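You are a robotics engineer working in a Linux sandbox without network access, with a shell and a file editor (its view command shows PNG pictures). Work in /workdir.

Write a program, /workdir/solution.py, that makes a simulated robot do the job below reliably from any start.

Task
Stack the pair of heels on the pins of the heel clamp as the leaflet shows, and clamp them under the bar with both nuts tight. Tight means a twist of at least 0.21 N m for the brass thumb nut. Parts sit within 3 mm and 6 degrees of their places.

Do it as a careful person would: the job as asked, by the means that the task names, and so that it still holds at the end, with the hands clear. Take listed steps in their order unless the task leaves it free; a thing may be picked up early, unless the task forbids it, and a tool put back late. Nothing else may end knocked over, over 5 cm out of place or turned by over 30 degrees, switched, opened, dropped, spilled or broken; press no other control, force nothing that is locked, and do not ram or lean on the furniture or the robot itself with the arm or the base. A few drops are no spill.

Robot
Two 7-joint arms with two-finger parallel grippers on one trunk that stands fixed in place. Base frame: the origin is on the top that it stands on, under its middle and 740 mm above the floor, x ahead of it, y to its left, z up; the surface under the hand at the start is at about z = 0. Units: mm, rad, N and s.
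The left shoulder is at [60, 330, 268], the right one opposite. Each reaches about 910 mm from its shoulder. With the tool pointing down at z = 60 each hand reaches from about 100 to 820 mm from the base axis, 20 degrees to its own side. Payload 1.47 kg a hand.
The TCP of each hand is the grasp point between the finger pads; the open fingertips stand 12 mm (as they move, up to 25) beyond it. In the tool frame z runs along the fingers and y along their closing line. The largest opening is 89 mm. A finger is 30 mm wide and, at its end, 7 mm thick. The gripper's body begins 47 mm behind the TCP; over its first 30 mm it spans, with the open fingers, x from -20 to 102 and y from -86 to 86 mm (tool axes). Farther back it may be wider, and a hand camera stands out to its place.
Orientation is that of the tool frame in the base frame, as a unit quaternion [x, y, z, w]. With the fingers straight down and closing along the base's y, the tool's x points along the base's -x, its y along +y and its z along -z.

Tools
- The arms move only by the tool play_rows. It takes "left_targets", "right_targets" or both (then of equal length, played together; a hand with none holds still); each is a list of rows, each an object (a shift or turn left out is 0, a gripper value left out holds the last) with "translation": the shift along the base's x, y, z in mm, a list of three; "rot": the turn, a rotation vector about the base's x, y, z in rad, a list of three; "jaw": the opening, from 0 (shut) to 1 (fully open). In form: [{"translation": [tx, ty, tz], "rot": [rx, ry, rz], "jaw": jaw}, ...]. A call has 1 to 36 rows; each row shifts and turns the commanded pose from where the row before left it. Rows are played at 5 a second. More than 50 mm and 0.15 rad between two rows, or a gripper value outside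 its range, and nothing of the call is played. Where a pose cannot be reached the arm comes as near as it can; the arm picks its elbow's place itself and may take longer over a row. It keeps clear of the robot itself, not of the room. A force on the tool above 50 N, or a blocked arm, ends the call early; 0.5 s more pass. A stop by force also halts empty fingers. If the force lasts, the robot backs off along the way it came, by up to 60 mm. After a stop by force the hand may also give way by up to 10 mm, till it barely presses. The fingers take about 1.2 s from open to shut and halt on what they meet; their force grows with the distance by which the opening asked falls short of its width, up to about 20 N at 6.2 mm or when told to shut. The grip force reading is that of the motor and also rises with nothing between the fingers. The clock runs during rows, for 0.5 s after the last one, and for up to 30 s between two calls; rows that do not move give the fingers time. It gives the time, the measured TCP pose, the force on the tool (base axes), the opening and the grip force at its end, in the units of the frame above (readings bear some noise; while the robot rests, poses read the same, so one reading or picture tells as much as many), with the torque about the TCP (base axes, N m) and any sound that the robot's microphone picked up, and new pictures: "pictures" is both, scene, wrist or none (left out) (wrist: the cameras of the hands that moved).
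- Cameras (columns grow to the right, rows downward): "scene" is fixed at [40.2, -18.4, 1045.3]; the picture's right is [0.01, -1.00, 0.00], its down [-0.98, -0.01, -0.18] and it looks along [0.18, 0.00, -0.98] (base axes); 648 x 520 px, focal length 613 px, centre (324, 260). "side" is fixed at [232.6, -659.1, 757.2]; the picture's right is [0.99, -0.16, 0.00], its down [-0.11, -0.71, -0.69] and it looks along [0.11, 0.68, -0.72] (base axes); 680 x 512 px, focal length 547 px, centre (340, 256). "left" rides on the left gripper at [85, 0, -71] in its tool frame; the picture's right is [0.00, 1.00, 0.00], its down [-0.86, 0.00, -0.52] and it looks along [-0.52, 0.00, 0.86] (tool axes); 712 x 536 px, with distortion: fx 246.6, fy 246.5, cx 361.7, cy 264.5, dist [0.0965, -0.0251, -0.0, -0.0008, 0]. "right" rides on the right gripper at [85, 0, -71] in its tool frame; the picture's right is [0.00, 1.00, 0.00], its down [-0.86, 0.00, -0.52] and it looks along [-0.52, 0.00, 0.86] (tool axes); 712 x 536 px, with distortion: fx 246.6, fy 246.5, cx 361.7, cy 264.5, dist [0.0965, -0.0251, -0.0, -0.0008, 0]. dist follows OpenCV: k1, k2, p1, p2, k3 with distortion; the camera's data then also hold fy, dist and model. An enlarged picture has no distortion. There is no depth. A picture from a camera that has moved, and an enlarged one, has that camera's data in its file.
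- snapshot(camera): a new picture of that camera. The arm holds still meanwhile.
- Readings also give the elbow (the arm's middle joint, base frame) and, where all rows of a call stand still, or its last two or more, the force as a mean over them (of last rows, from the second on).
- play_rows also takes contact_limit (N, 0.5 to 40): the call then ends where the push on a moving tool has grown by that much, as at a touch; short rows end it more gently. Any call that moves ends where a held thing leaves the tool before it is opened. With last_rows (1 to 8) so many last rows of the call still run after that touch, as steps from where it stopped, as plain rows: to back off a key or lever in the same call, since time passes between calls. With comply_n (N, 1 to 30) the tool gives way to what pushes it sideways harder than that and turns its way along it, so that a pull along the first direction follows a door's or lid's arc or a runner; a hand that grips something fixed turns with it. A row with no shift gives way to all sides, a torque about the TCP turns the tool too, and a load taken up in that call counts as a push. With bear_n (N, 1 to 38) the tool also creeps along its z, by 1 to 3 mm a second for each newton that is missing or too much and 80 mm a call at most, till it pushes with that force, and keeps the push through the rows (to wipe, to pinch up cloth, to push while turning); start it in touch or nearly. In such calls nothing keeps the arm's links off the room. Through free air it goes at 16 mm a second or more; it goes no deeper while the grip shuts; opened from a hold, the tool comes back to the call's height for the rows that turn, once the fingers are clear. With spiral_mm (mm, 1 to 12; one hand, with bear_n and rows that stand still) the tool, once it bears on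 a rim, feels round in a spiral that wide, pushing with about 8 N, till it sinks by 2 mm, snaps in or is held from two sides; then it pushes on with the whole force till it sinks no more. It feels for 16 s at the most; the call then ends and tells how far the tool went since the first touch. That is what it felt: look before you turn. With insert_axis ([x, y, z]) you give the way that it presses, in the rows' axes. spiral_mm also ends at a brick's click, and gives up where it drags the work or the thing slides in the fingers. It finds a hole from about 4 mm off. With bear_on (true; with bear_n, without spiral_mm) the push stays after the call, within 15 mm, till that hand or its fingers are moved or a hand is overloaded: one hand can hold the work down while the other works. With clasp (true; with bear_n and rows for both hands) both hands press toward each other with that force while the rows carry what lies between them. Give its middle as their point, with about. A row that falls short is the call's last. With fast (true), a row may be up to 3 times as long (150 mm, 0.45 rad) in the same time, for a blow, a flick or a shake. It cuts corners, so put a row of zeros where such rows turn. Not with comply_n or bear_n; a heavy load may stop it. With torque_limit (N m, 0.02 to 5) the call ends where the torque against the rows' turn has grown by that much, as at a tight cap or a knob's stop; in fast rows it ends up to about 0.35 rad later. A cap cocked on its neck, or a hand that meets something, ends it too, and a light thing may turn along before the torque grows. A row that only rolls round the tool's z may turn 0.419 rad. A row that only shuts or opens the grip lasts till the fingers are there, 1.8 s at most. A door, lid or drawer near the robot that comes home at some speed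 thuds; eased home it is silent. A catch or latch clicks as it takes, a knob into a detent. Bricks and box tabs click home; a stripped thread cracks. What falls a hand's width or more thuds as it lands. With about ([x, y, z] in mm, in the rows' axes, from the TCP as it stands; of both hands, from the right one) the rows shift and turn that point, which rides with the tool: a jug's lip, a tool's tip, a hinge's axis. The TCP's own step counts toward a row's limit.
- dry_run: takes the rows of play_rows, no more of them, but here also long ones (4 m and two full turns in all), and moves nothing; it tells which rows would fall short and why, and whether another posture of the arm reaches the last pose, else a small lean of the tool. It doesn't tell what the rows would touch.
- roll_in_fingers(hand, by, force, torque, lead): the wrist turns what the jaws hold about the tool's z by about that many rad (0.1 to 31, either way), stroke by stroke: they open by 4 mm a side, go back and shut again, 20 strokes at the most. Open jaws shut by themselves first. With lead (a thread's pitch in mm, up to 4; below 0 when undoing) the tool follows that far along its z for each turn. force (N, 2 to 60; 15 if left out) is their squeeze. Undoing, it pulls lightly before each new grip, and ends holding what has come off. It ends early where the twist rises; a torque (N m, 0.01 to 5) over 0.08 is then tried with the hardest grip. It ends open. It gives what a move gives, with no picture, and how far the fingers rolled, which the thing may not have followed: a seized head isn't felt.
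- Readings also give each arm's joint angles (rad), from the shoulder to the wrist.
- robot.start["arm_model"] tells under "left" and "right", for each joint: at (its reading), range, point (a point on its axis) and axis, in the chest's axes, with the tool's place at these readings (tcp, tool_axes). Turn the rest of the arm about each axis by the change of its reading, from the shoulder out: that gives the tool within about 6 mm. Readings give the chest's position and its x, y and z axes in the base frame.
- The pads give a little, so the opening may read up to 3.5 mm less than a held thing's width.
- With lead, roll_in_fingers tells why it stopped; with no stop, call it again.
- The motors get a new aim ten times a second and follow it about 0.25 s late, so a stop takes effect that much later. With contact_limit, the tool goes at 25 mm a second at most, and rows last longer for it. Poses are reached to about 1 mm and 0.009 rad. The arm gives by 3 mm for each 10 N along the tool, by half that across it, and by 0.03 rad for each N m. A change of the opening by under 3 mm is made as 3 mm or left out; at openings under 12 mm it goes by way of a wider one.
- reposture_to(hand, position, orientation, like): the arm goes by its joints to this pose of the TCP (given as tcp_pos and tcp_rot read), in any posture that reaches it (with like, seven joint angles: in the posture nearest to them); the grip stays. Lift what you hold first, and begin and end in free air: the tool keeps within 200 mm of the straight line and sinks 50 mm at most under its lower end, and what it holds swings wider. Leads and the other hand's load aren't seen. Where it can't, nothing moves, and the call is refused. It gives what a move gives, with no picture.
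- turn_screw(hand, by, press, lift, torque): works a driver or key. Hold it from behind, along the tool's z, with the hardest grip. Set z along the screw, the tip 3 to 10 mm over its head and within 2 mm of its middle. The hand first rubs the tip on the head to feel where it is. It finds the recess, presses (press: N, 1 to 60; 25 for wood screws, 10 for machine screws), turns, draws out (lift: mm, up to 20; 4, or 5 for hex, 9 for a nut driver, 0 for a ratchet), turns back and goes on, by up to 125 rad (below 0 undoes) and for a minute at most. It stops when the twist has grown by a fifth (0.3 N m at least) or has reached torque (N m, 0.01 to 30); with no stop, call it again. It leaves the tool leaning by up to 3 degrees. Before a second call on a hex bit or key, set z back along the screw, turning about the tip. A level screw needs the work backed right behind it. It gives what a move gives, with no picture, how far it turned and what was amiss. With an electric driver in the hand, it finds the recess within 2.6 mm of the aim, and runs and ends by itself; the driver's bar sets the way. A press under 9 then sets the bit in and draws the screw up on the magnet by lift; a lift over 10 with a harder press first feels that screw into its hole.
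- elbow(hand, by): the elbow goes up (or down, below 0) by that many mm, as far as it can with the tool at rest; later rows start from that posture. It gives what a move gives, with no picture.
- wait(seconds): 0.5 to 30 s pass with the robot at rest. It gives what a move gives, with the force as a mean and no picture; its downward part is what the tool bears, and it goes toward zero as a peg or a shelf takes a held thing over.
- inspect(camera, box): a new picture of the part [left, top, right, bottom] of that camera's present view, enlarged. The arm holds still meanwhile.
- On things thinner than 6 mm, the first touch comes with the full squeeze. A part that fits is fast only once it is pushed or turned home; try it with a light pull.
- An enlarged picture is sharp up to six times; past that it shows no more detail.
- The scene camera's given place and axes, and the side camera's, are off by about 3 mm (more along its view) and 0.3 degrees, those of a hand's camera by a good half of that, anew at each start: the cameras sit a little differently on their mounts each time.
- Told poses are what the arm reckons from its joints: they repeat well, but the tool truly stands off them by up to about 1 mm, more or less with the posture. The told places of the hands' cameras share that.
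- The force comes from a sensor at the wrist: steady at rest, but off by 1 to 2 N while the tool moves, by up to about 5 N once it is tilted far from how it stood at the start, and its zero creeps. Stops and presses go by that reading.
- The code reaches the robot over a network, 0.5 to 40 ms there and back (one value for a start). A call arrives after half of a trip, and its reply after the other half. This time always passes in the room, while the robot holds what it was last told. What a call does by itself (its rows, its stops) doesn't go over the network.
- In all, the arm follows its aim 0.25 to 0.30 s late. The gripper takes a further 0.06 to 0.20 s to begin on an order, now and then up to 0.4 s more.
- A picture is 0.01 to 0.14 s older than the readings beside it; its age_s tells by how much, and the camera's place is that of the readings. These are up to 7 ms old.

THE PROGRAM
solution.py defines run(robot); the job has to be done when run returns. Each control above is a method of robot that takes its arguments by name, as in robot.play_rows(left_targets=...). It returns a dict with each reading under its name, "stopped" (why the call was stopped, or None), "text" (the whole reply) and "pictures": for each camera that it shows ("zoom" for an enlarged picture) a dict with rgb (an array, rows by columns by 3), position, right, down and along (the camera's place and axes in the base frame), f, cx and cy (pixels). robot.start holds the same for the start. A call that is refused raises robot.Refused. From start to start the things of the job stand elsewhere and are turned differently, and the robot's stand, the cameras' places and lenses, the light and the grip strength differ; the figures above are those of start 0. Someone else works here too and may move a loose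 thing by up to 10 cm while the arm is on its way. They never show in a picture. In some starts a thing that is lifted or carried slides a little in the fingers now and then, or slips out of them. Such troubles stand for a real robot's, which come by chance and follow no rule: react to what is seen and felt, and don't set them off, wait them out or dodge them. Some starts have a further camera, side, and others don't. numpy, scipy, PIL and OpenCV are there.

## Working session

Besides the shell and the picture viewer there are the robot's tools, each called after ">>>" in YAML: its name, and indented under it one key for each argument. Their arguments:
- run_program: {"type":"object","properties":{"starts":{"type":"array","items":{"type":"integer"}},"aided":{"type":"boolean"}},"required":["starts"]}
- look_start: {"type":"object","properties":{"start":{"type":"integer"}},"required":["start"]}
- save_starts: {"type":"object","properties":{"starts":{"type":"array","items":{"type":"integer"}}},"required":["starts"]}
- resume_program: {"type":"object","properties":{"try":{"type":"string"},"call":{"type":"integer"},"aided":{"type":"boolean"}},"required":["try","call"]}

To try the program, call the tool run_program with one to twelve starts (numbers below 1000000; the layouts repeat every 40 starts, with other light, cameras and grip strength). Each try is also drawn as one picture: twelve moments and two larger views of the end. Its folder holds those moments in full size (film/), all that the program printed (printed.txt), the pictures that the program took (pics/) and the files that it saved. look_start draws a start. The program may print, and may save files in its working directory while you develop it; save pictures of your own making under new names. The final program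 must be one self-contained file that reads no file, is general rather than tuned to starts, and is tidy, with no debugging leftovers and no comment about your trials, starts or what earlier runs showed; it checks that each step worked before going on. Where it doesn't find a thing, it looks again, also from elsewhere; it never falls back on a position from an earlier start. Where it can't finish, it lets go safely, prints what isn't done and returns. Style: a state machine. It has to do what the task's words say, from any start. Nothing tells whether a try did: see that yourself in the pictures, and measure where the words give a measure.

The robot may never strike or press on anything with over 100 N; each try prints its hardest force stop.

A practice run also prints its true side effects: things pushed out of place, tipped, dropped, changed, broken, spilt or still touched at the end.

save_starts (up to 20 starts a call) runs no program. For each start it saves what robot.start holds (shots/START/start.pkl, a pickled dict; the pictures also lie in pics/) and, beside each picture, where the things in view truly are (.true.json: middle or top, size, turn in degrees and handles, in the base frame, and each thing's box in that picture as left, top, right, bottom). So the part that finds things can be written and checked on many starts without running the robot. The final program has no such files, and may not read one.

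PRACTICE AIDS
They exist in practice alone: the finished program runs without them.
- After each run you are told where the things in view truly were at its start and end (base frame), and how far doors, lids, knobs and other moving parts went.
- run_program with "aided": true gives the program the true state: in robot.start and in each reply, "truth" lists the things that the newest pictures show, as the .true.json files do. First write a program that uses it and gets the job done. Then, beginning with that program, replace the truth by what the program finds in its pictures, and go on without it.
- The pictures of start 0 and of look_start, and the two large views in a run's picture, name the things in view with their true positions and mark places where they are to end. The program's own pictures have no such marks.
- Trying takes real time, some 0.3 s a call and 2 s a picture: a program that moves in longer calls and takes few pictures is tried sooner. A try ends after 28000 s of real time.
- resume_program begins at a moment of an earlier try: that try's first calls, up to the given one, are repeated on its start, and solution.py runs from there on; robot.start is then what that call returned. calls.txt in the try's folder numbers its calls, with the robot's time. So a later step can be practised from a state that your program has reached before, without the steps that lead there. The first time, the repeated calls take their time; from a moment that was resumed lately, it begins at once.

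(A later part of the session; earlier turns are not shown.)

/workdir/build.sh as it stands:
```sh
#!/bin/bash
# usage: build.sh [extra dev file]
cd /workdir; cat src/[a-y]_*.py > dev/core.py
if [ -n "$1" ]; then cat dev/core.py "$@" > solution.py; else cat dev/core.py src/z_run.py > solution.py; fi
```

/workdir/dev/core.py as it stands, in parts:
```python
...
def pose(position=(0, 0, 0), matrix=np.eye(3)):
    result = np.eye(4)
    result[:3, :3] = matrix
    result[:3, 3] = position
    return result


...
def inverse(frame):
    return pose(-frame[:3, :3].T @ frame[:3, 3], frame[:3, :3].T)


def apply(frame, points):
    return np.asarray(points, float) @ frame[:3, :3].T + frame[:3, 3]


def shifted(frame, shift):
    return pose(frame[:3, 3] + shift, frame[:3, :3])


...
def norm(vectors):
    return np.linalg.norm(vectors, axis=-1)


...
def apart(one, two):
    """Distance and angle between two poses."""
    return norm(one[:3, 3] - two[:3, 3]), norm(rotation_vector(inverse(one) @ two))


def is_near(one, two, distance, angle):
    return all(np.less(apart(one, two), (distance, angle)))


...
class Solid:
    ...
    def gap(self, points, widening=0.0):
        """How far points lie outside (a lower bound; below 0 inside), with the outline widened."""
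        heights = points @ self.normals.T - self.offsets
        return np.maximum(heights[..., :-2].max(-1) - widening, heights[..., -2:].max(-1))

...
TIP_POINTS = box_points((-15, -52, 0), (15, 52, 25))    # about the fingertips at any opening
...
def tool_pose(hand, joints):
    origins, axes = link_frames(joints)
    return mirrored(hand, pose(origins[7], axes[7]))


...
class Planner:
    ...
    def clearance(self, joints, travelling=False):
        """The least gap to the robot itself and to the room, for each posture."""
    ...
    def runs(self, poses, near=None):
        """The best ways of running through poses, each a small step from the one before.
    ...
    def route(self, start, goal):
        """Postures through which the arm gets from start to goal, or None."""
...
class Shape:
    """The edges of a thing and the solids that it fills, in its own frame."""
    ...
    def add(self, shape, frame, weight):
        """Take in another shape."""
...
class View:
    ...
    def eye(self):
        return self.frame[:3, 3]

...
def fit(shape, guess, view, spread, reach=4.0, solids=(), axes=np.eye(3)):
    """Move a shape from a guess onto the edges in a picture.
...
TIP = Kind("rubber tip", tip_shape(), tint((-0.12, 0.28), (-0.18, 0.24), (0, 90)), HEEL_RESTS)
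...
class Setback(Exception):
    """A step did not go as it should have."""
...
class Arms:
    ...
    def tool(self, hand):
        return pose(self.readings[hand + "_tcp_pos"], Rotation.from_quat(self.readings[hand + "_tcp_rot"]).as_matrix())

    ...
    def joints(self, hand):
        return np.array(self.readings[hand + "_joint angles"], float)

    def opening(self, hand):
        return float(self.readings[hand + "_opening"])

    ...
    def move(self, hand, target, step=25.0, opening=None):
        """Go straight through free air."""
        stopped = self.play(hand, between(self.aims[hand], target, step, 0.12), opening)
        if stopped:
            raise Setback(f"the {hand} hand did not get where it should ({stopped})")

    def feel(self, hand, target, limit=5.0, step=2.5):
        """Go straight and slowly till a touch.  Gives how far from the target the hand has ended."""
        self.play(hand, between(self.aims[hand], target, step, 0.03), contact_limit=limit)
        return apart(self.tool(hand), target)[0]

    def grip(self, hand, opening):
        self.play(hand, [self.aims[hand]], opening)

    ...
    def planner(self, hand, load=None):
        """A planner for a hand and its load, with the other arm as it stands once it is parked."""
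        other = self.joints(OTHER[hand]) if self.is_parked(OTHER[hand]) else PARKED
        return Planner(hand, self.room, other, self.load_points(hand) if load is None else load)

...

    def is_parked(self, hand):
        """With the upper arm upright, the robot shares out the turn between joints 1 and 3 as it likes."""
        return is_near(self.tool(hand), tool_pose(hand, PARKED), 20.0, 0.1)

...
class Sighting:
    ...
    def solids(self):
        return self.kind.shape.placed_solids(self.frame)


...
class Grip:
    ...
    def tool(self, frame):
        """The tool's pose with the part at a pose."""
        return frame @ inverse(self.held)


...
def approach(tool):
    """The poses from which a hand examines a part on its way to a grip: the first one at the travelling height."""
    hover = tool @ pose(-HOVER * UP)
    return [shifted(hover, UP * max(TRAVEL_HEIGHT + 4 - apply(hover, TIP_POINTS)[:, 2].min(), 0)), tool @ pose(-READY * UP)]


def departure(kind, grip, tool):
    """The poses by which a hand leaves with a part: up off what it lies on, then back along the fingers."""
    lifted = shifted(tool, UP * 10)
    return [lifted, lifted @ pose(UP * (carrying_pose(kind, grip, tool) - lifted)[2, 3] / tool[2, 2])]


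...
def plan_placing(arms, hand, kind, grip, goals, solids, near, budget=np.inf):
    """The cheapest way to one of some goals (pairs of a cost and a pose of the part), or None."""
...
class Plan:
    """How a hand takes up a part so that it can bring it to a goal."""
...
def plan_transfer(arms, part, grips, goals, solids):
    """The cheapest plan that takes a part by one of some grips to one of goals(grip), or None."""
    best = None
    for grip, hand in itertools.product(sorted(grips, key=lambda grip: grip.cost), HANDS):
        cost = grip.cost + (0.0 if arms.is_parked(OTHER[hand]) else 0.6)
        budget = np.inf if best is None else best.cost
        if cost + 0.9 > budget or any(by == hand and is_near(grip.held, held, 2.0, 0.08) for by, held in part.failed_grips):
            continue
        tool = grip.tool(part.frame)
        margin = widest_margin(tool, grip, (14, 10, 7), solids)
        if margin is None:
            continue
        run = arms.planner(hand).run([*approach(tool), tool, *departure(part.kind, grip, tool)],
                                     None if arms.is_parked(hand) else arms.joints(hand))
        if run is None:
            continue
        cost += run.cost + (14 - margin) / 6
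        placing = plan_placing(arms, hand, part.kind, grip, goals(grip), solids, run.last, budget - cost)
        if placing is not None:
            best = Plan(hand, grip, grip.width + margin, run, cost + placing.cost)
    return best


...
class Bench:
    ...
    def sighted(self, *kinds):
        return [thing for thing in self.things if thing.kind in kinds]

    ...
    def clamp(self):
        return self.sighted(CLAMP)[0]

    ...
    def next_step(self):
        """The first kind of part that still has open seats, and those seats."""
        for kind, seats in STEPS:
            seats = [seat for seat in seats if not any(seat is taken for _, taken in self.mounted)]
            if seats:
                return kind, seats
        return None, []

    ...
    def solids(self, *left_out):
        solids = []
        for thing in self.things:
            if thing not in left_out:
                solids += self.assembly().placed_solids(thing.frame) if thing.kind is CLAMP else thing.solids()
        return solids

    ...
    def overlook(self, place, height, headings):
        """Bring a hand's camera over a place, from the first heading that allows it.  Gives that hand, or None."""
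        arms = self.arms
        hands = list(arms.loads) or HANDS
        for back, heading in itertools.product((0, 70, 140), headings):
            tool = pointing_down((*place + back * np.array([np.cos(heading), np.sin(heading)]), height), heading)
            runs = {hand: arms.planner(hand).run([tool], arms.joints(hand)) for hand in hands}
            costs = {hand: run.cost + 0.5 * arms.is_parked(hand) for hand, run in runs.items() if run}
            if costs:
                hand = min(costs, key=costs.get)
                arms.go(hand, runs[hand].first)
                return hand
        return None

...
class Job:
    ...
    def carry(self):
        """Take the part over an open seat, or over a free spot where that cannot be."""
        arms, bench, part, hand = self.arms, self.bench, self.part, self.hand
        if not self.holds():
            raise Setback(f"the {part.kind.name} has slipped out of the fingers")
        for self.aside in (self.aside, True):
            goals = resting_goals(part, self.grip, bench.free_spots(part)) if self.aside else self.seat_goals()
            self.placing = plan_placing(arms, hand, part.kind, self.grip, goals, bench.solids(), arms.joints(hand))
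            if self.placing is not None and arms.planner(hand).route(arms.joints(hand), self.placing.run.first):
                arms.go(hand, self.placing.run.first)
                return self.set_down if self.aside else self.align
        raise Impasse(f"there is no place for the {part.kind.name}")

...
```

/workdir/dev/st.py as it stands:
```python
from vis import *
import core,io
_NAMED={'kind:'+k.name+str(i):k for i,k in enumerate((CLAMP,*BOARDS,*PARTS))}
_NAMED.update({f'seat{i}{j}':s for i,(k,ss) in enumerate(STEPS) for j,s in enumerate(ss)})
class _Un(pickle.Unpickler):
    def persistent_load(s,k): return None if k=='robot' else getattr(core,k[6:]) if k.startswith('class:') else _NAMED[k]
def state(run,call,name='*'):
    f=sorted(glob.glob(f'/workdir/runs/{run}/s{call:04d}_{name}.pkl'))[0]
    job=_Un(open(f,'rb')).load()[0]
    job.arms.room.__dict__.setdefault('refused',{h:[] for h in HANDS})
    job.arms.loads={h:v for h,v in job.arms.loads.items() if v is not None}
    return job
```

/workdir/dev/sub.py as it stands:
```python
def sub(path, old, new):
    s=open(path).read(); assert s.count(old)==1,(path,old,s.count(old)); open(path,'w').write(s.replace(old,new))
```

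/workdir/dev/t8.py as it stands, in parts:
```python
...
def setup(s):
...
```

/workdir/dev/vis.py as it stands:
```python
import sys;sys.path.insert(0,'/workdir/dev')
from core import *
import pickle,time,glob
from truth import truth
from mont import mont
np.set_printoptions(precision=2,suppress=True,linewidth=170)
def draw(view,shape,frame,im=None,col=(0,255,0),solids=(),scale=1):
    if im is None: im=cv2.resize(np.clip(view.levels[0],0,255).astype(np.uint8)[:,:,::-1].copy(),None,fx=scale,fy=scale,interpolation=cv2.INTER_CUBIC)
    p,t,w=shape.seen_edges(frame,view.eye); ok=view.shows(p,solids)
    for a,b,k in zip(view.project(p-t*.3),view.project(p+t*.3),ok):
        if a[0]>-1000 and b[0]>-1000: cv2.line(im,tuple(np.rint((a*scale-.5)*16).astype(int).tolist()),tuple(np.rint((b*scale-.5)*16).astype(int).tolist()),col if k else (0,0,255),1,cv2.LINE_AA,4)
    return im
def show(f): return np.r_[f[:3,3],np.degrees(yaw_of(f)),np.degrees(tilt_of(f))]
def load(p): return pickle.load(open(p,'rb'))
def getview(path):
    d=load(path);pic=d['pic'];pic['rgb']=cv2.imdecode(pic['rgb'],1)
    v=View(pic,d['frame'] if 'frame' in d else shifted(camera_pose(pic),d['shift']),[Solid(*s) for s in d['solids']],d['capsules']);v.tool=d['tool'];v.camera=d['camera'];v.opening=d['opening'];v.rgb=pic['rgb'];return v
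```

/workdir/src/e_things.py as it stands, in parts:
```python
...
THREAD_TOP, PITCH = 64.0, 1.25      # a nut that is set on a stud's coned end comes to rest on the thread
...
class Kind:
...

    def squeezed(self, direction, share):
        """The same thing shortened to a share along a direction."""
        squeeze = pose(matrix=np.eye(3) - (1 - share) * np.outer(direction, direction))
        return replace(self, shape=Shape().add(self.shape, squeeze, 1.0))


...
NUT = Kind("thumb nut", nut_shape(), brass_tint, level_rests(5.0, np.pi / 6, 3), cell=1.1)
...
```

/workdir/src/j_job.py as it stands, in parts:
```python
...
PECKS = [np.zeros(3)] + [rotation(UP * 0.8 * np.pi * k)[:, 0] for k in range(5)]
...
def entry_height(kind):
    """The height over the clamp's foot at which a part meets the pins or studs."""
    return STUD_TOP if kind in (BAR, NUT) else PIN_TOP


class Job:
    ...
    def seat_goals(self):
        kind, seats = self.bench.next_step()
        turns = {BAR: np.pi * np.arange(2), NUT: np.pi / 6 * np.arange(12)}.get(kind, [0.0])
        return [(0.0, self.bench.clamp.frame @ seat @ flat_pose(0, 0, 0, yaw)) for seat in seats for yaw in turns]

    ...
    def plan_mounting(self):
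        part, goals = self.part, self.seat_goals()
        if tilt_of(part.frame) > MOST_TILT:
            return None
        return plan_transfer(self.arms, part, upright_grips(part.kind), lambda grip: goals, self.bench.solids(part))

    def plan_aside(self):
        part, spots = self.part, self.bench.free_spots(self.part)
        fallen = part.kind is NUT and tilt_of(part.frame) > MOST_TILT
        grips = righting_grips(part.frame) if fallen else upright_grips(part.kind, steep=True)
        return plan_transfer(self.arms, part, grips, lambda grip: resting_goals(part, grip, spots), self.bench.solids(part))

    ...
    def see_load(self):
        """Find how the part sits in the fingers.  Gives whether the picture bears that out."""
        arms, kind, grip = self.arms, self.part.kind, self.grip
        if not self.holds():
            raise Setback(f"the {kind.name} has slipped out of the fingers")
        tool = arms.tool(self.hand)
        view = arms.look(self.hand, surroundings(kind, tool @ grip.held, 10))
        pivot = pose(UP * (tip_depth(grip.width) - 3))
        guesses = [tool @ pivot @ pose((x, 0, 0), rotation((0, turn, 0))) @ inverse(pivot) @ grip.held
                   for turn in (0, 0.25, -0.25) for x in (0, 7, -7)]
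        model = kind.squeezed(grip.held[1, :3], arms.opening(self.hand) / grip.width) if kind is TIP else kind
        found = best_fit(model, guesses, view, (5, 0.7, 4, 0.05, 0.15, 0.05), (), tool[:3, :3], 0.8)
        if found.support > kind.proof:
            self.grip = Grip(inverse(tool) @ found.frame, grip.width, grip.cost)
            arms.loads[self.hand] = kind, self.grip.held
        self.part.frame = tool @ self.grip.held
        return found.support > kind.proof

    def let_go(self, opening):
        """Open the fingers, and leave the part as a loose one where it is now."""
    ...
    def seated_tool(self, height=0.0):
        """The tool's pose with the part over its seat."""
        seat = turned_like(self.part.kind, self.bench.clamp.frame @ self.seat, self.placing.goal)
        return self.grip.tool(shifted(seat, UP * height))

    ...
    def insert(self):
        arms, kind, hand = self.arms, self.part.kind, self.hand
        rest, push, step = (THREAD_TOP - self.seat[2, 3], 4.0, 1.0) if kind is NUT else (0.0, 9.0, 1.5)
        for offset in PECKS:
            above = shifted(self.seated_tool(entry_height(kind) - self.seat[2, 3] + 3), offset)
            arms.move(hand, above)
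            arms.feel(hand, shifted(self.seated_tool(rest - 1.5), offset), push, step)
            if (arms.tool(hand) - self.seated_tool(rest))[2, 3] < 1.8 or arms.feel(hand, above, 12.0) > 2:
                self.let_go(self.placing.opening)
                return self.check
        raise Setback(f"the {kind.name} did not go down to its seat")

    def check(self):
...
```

```bash
cd /workdir/dev; cat /tmp/t8_1.txt | cut -c1-250; cat > t44.py <<'EOF'
from st import *
V=[]
for run in sorted(glob.glob('/workdir/runs/027_*')+glob.glob('/workdir/runs/023_*')):
    F=load(run+'/fits.pkl')
    for name,ns,g,f,s in F:
        if name!='rubber tip' or s<0.85: continue
        v=getview(f'{run}/v{ns[-1]:03d}.pkl')
        if v.tool is not None and v.opening<50 and norm(v.tool[:3,3]-g[:3,3])<40: V.append((v,f))
print(len(V),[v.opening for v,f in V])
for k,b in ((1,0),(0,0),(.5,0),(.75,0),(1,.15),(1,.3),(1,.5),(.75,.15),(.75,.3),(1.2,.3)):
    R={44:[],48:[]}
    for v,f in V:
        held=inverse(v.tool)@f;w=48 if abs(held[1,1])>0.7 else 44;d=held[1,:3];e=(1-v.opening/w)
        M=np.eye(3)*(1+b*e)-(k*e+b*e)*np.outer(d,d)
        sh=Shape().add(TIP.shape,pose(matrix=M),1.0)
        r=fit(sh,f,v,(5,0.7,4,0.05,0.15,0.05),1.5,(),v.tool[:3,:3]);r=fit(sh,r.frame,v,(5,0.7,4,0.05,0.15,0.05),1.,(),v.tool[:3,:3])
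        R[w].append(np.r_[r.support*100,(r.frame-f)[:3,3]@v.tool[:3,:3]])
    print(k,b,[(w,len(x),np.mean(x,0)) for w,x in R.items()])
EOF
python3 t44.py
```

```text
1 l0.7/2.0 l0.0/0.2 l0.0/1.3 l0.0/0.5 l0.0/0.3 l0.0/0.5 r0.0/2.9 r0.7/2.2 r1.5/2.1 r0.0/0.4 r0.0/1.1 (19s)
3 l0.0/0.3 l0.0/1.1 l0.0/0.8 l0.0/0.3 l0.0/0.6 l0.0/1.1 l3.0/4.2 r0.7/2.1 r0.0/0.7 r0.0/0.3 r0.0/0.6 (14s)
5 l0.0/0.3 l0.0/0.2 l0.7/1.3 l0.0/0.7 l0.0/0.4 r0.0/0.8 r0.0/1.6 r0.0/1.5 r0.0/1.6 r0.0/0.2 r2.2/3.5 (28s)
7 r0.0/0.7 l0.0/0.7 l0.0/1.3 l0.0/0.7 l0.0/0.7 r0.7/1.8 r0.0/1.6 l0.0/1.0 r5.5/7.9ASIDE[ 373. -325.]>[300. 250.   8. -44.   0.] l0.0/0.2 l0.0/0.2 r0.0/0.2 (15s)
9 l0.0/0.4 r0.9/2.5 l0.0/1.0 r0.0/0.8 l0.0/0.3 r3.7/4.5 r4.5/5.8 r0.0/0.3 r0.0/0.5 r0.0/0.1 r0.0/7.2ASIDE[ 443. -593.]>[ 374. -578.   15.   16.   49.] r0.0/2.8 (43s)
11 r0.0/0.7 l0.0/0.3 l0.0/0.9 l0.0/0.4 l0.0/0.6 l0.0/0.4 r0.9/1.9 r6.7/9.2ASIDE[ 156. -396.]>[ 280. -439.    8.    2.    0.] r0.0/1.6 r0.0/0.6 r1.2/2.5 r0.0/1.4 (28s)
13 l0.0/0.4 l0.7/2.5 l0.0/0.8 l0.7/2.4 l0.0/0.5 l0.7/2.4 r0.0/2.1 r0.7/3.1 r0.0/1.3 r0.0/0.5 r0.0/7.1ASIDE[ 445. -600.]>[ 374. -570.   15.   27.   49.] r0.0/2.0 (34s)
15 l0.0/0.2 l0.0/0.2 l0.0/0.7 l0.0/0.2 l0.0/0.2 l0.0/0.3 r0.7/2.5 r0.0/1.9 r0.0/0.8 r0.0/0.4 r2.2/2.9 (27s)
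17 l0.7/3.7 l0.0/0.3 l0.0/0.5 l0.0/0.2 l0.0/0.2 r0.7/1.8 l0.0/1.6 l0.0/0.2 r0.0/0.4 l0.0/0.2 l0.0/0.7 (10s)
19 r0.0/0.3 l0.0/0.4 l0.0/1.4 l0.0/0.4 l0.0/0.3 l0.0/0.3 r5.2/6.7 r0.0/1.1 r0.0/0.5 r0.0/0.6 r1.6/6.5ASIDE[ 401. -383.]>[ 379. -344.    4.   76.   29.] r0.0/1.3 (35s)
21 l0.0/0.9 l0.0/1.8 r0.0/1.0 l0.7/1.2 l0.0/0.6 r0.7/2.1 r0.0/1.4 l0.0/0.8 r0.0/0.4 r0.0/0.2 l0.0/0.5 (13s)
23 r0.0/0.8 l0.0/0.5 l0.0/0.8 l0.0/0.6 l0.0/0.4 r0.0/1.4 r0.0/2.2 l0.0/0.7 r0.0/0.5 r0.0/0.1 l1.6/3.3ASIDE[ 408. -156.]>[ 380. -150.    0.   94.    0.] r0.0/0.8 (25s)
25 r1.5/3.2 l0.0/0.3 l0.0/0.8 l0.0/0.3 r0.0/0.7 r0.0/1.0 r0.9/2.1 r6.7/11.5ASIDE[ 154. -409.]>[ 280. -430.    8.    3.    0.] r0.0/1.2 r0.0/0.6 r0.0/0.3 r1.2/2.0 (28s)
27 l0.0/0.4 l0.0/0.3 l0.0/0.8 l0.0/0.2 l0.0/0.2 l0.0/2.0 r0.0/2.6 r0.0/1.5 r0.0/1.7 r0.0/0.6 r0.0/1.3 (22s)
29 l0.0/0.4 r0.0/0.3 l0.0/0.8 r0.0/0.5 l0.0/0.3 r0.0/0.5 r1.5/2.9 r1.5/2.0 r0.0/0.4 r0.0/0.2 r0.0/1.4 (20s)
31 l0.0/0.7 l0.0/1.0 l0.0/0.6 l0.0/0.7 l0.0/0.4 r0.0/1.1 r0.0/2.4 l0.0/0.7 r1.5/2.1 r0.0/0.3 r0.7/4.7ASIDE[ 323. -239.]>[ 320. -293.   11.   79.   20.] r0.0/0.5 (44s)
33 l0.0/0.8 l0.0/0.5 l0.0/1.0 l0.0/0.7 l0.0/0.5 l0.0/0.7 r0.7/3.7 l1.5/2.2NOROUTE1 r0.0/1.5 r0.0/0.3 r1.2/2.0 (17s)
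35 r0.0/1.7 l0.7/2.2 r0.0/0.8 l0.7/1.7 r0.0/0.3 r0.0/1.4 r1.5/2.8 r0.0/1.4 r0.0/0.6 r0.0/0.3 r0.0/1.6 (20s)
37 r0.0/0.7 l0.0/0.3 l0.0/0.5 r0.0/0.6 l0.0/0.5 r1.6/3.2 r0.0/2.4 l0.0/0.6 r0.0/0.4 l0.0/0.7 r1.2/2.8 (12s)
60 [46.0, 46.0, 46.0, 46.0, 46.0, 46.0, 46.0, 46.0, 46.0, 46.0, 46.0, 46.0, 46.0, 46.0, 46.1, 46.1, 46.1, 45.9, 45.9, 45.9, 45.9, 46.1, 46.1, 45.9, 45.9, 45.9, 46.0, 46.0, 46.0, 46.0, 45.9, 45.9, 46.0, 46.0, 46.0, 42.0, 42.0, 42.0, 42.0, 42.0, 46.0, 46.0, 46.0, 46.1, 46.0, 46.0, 46.0, 42.2, 46.1, 46.1, 46.1, 46.0, 46.0, 42.2, 46.0, 45.9, 45.9, 46.1, 41.9, 41.9]
1 0 [(44, 9, array([90.1 ,  0.  , -0.  , -0.01])), (48, 51, array([90.16, -0.  , -0.  ,  0.  ]))]
0 0 [(44, 9, array([79.65, -3.1 ,  0.02,  3.65])), (48, 51, array([75.21, -2.57,  0.03,  2.8 ]))]
0.5 0 [(44, 9, array([83.74, -1.42,  0.01,  1.64])), (48, 51, array([83.15, -1.33, -0.01,  1.46]))]
0.75 0 [(44, 9, array([88.73, -0.71,  0.01,  0.81])), (48, 51, array([87.93, -0.65, -0.  ,  0.71]))]
1 0.15 [(44, 9, array([89.62, -0.11, -0.  ,  0.13])), (48, 51, array([90.51, -0.09,  0.  ,  0.12]))]
1 0.3 [(44, 9, array([87.96, -0.22, -0.  ,  0.26])), (48, 51, array([89.18, -0.19,  0.  ,  0.24]))]
1 0.5 [(44, 9, array([84.39, -0.38, -0.  ,  0.45])), (48, 51, array([85.81, -0.32, -0.  ,  0.4 ]))]
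0.75 0.15 [(44, 9, array([90.55, -0.83,  0.01,  0.96])), (48, 51, array([90.24, -0.77, -0.  ,  0.86]))]
0.75 0.3 [(44, 9, array([91.12, -0.96,  0.  ,  1.11])), (48, 51, array([91.4 , -0.88,  0.  ,  1.  ]))]
1.2 0.3 [(44, 9, array([82.49,  0.32, -0.01, -0.36])), (48, 51, array([80.03,  0.17, -0.02, -0.15]))]
```

```bash
cd /workdir/dev && python3 - <<'EOF'
from sub import sub
S='/workdir/src/'
sub(S+'e_things.py','''    def squeezed(self, direction, share):
        """The same thing shortened to a share along a direction."""
        squeeze = pose(matrix=np.eye(3) - (1 - share) * np.outer(direction, direction))
''','''    def squeezed(self, direction, strain):
        """The same thing as rubber gives in a grip: shortened along a direction, and bulging a little."""
        squeeze = pose(matrix=(1 + strain / 5) * np.eye(3) - strain * np.outer(direction, direction))
''')
sub(S+'j_job.py','kind.squeezed(grip.held[1, :3], arms.opening(self.hand) / grip.width)','kind.squeezed(grip.held[1, :3], 1 - arms.opening(self.hand) / grip.width)')
sub(S+'j_job.py','''        arms, kind, hand = self.arms, self.part.kind, self.hand
        rest, push, step = (THREAD_TOP - self.seat[2, 3], 4.0, 1.0) if kind is NUT else (0.0, 9.0, 1.5)
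        for offset in PECKS:
            above = shifted(self.seated_tool(entry_height(kind) - self.seat[2, 3] + 3), offset)
            arms.move(hand, above)
            arms.feel(hand, shifted(self.seated_tool(rest - 1.5), offset), push, step)
            if (arms.tool(hand) - self.seated_tool(rest))[2, 3] < 1.8 or arms.feel(hand, above, 12.0) > 2:
                self.let_go(self.placing.opening)
                return self.check
        raise Setback(f"the {kind.name} did not go down to its seat")
''','''        """Lower the part till it is on its seat, or till it withstands a light pull, as a nut does on its thread."""
        arms, kind, hand = self.arms, self.part.kind, self.hand
        entry = entry_height(kind) - self.seat[2, 3]
        depth, push, pull, step = (entry - 3.5, 4.0, 4.0, 1.0) if kind is NUT else (-1.5, 9.0, 12.0, 1.5)
        for offset in PECKS:
            above, held = shifted(self.seated_tool(entry + 3.5), offset), self.grip.held
            arms.move(hand, above)
            arms.feel(hand, shifted(self.seated_tool(depth), offset), push, step)
            if (arms.tool(hand) - self.seated_tool())[2, 3] < 1.8 or arms.feel(hand, above, pull, step) > 2.2:
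                self.let_go(self.placing.opening)
                return self.check
            self.see_load()
            if not is_near(self.grip.held, held, 2.0, 0.05):
                raise Setback(f"the {kind.name} has shifted in the fingers")
        raise Setback(f"the {kind.name} did not go down to its seat")
''')
EOF
cd .. && ./build.sh && cat > dev/t45.py <<'EOF'
from t8 import *
for s,idx in ((0,3),(20,3),(32,7),(33,7)):
    J=setup(s);B=J.bench;A=J.arms
    for n in range(idx+1):
        kind,seats=B.next_step()
        for J.aside,J.part in itertools.product((False,True),B.sighted(kind)):
            J.plan=J.plan_aside() if J.aside else J.plan_mounting()
            if J.plan:break
        p=J.plan;B.things.remove(J.part)
        pl=plan_placing(A,p.hand,kind,p.grip,J.seat_goals(),B.solids(),p.run.last)
        B.mounted.append((kind,min(seats,key=lambda seat: apart(B.clamp.frame@seat,pl.goal)[0])))
    P=A.planner(p.hand);q=p.run.first;T=tool_pose(p.hand,q)
    print(s,q,T[:3,3],P.clearance(q[None]),P.clearance(q[None],True),[x.gap(apply(T,TIP_POINTS)).min() for x in A.room.solids],A.room.high)
EOF
SPLIT=0.9 python3 dev/t45.py
```

```text
0 [ 1.25  1.05  0.01  0.71 -0.01  1.38 -1.83] [279.76 342.22 131.64] [23.43] [23.43] [np.float64(184.84817078725766)] [565.  591.5 900. ]
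20 [ 1.32  1.11 -0.01  0.6   0.01  1.43  1.17] [239.07 359.03 131.72] [31.82] [30.72] [np.float64(213.8666320069851)] [565.   642.66 900.  ]
32 [ 1.25  0.99  0.02  0.85  0.05  1.14 -0.42] [ 272.37 -377.39  132.84] [28.18] [28.18] [np.float64(157.71033546411644)] [565. 540. 900.]
33 [ 1.27  0.99 -0.03  0.85  0.1   1.14  2.71] [ 272.37 -377.39  132.84] [28.18] [28.18] [np.float64(157.71033546410743)] [565. 540. 900.]
```

```bash
cd /workdir/dev && python3 - <<'EOF'
from sub import sub
S='/workdir/src/'
sub(S+'h_grips.py','''        run = arms.planner(hand).run([*approach(tool), tool, *departure(part.kind, grip, tool)],
                                     None if arms.is_parked(hand) else arms.joints(hand))
''','''        run = arms.planner(hand).run([*approach(tool), tool, *departure(part.kind, grip, tool)],
                                     None if arms.is_parked(hand) else arms.joints(hand))
''')
sub(S+'h_grips.py','''        if placing is not None:
            best = Plan(''','''        if placing is not None and arms.has_route(hand, run.first):
            best = Plan(''')
sub(S+'j_job.py','arms.planner(hand).route(arms.joints(hand), self.placing.run.first)','arms.has_route(hand, self.placing.run.first)')
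sub(S+'f_arms.py','''    def is_parked(self, hand):''','''    def has_route(self, hand, posture):
        return self.planner(hand).route(self.joints(hand), posture) is not None

    def is_parked(self, hand):''')
sub(S+'i_bench.py','''for hand, run in runs.items() if run}''','''for hand, run in runs.items()
                     if run and arms.has_route(hand, run.first)}''')
EOF
cd .. && ./build.sh && (SPLIT=0.9 python3 dev/t8.py x 0 20 & SPLIT=0.9 python3 dev/t8.py x 32 33; wait) | cut -c1-200; ./build.sh dev/rec.py src/z_run.py; python3 -m pyflakes dev/core.py 2>/dev/null | head
```

```text
0 r0.0/0.6 l0.0/1.4 r0.0/0.8 l0.0/2.3 l0.0/0.7 r0.7/3.5 r0.0/2.6 l0.0/0.8 r0.0/0.2 r0.0/0.2 l0.0/0.6 (19s)
32 l1.6/3.8 l0.0/0.2 l0.0/0.7 l0.0/0.3 l0.0/0.3 r0.0/0.4 r3.7/6.5 r1.5/2.7 r0.0/0.8 r0.0/0.4 r0.0/1.6 (32s)
20 l3.7/4.6 l0.0/0.3 l0.0/0.4 l1.5/2.2 l0.0/0.7 l0.0/1.4 l0.9/2.7 l0.0/0.4 l0.0/0.2 l0.0/0.3 l0.0/0.7 (25s)
33 l0.0/0.8 l0.0/0.5 l0.0/1.0 l0.0/0.7 l0.0/0.5 l0.0/0.7 r0.7/3.7 r1.5/2.9 r0.0/1.5 r0.0/0.3 r1.2/2.0 (27s)
```

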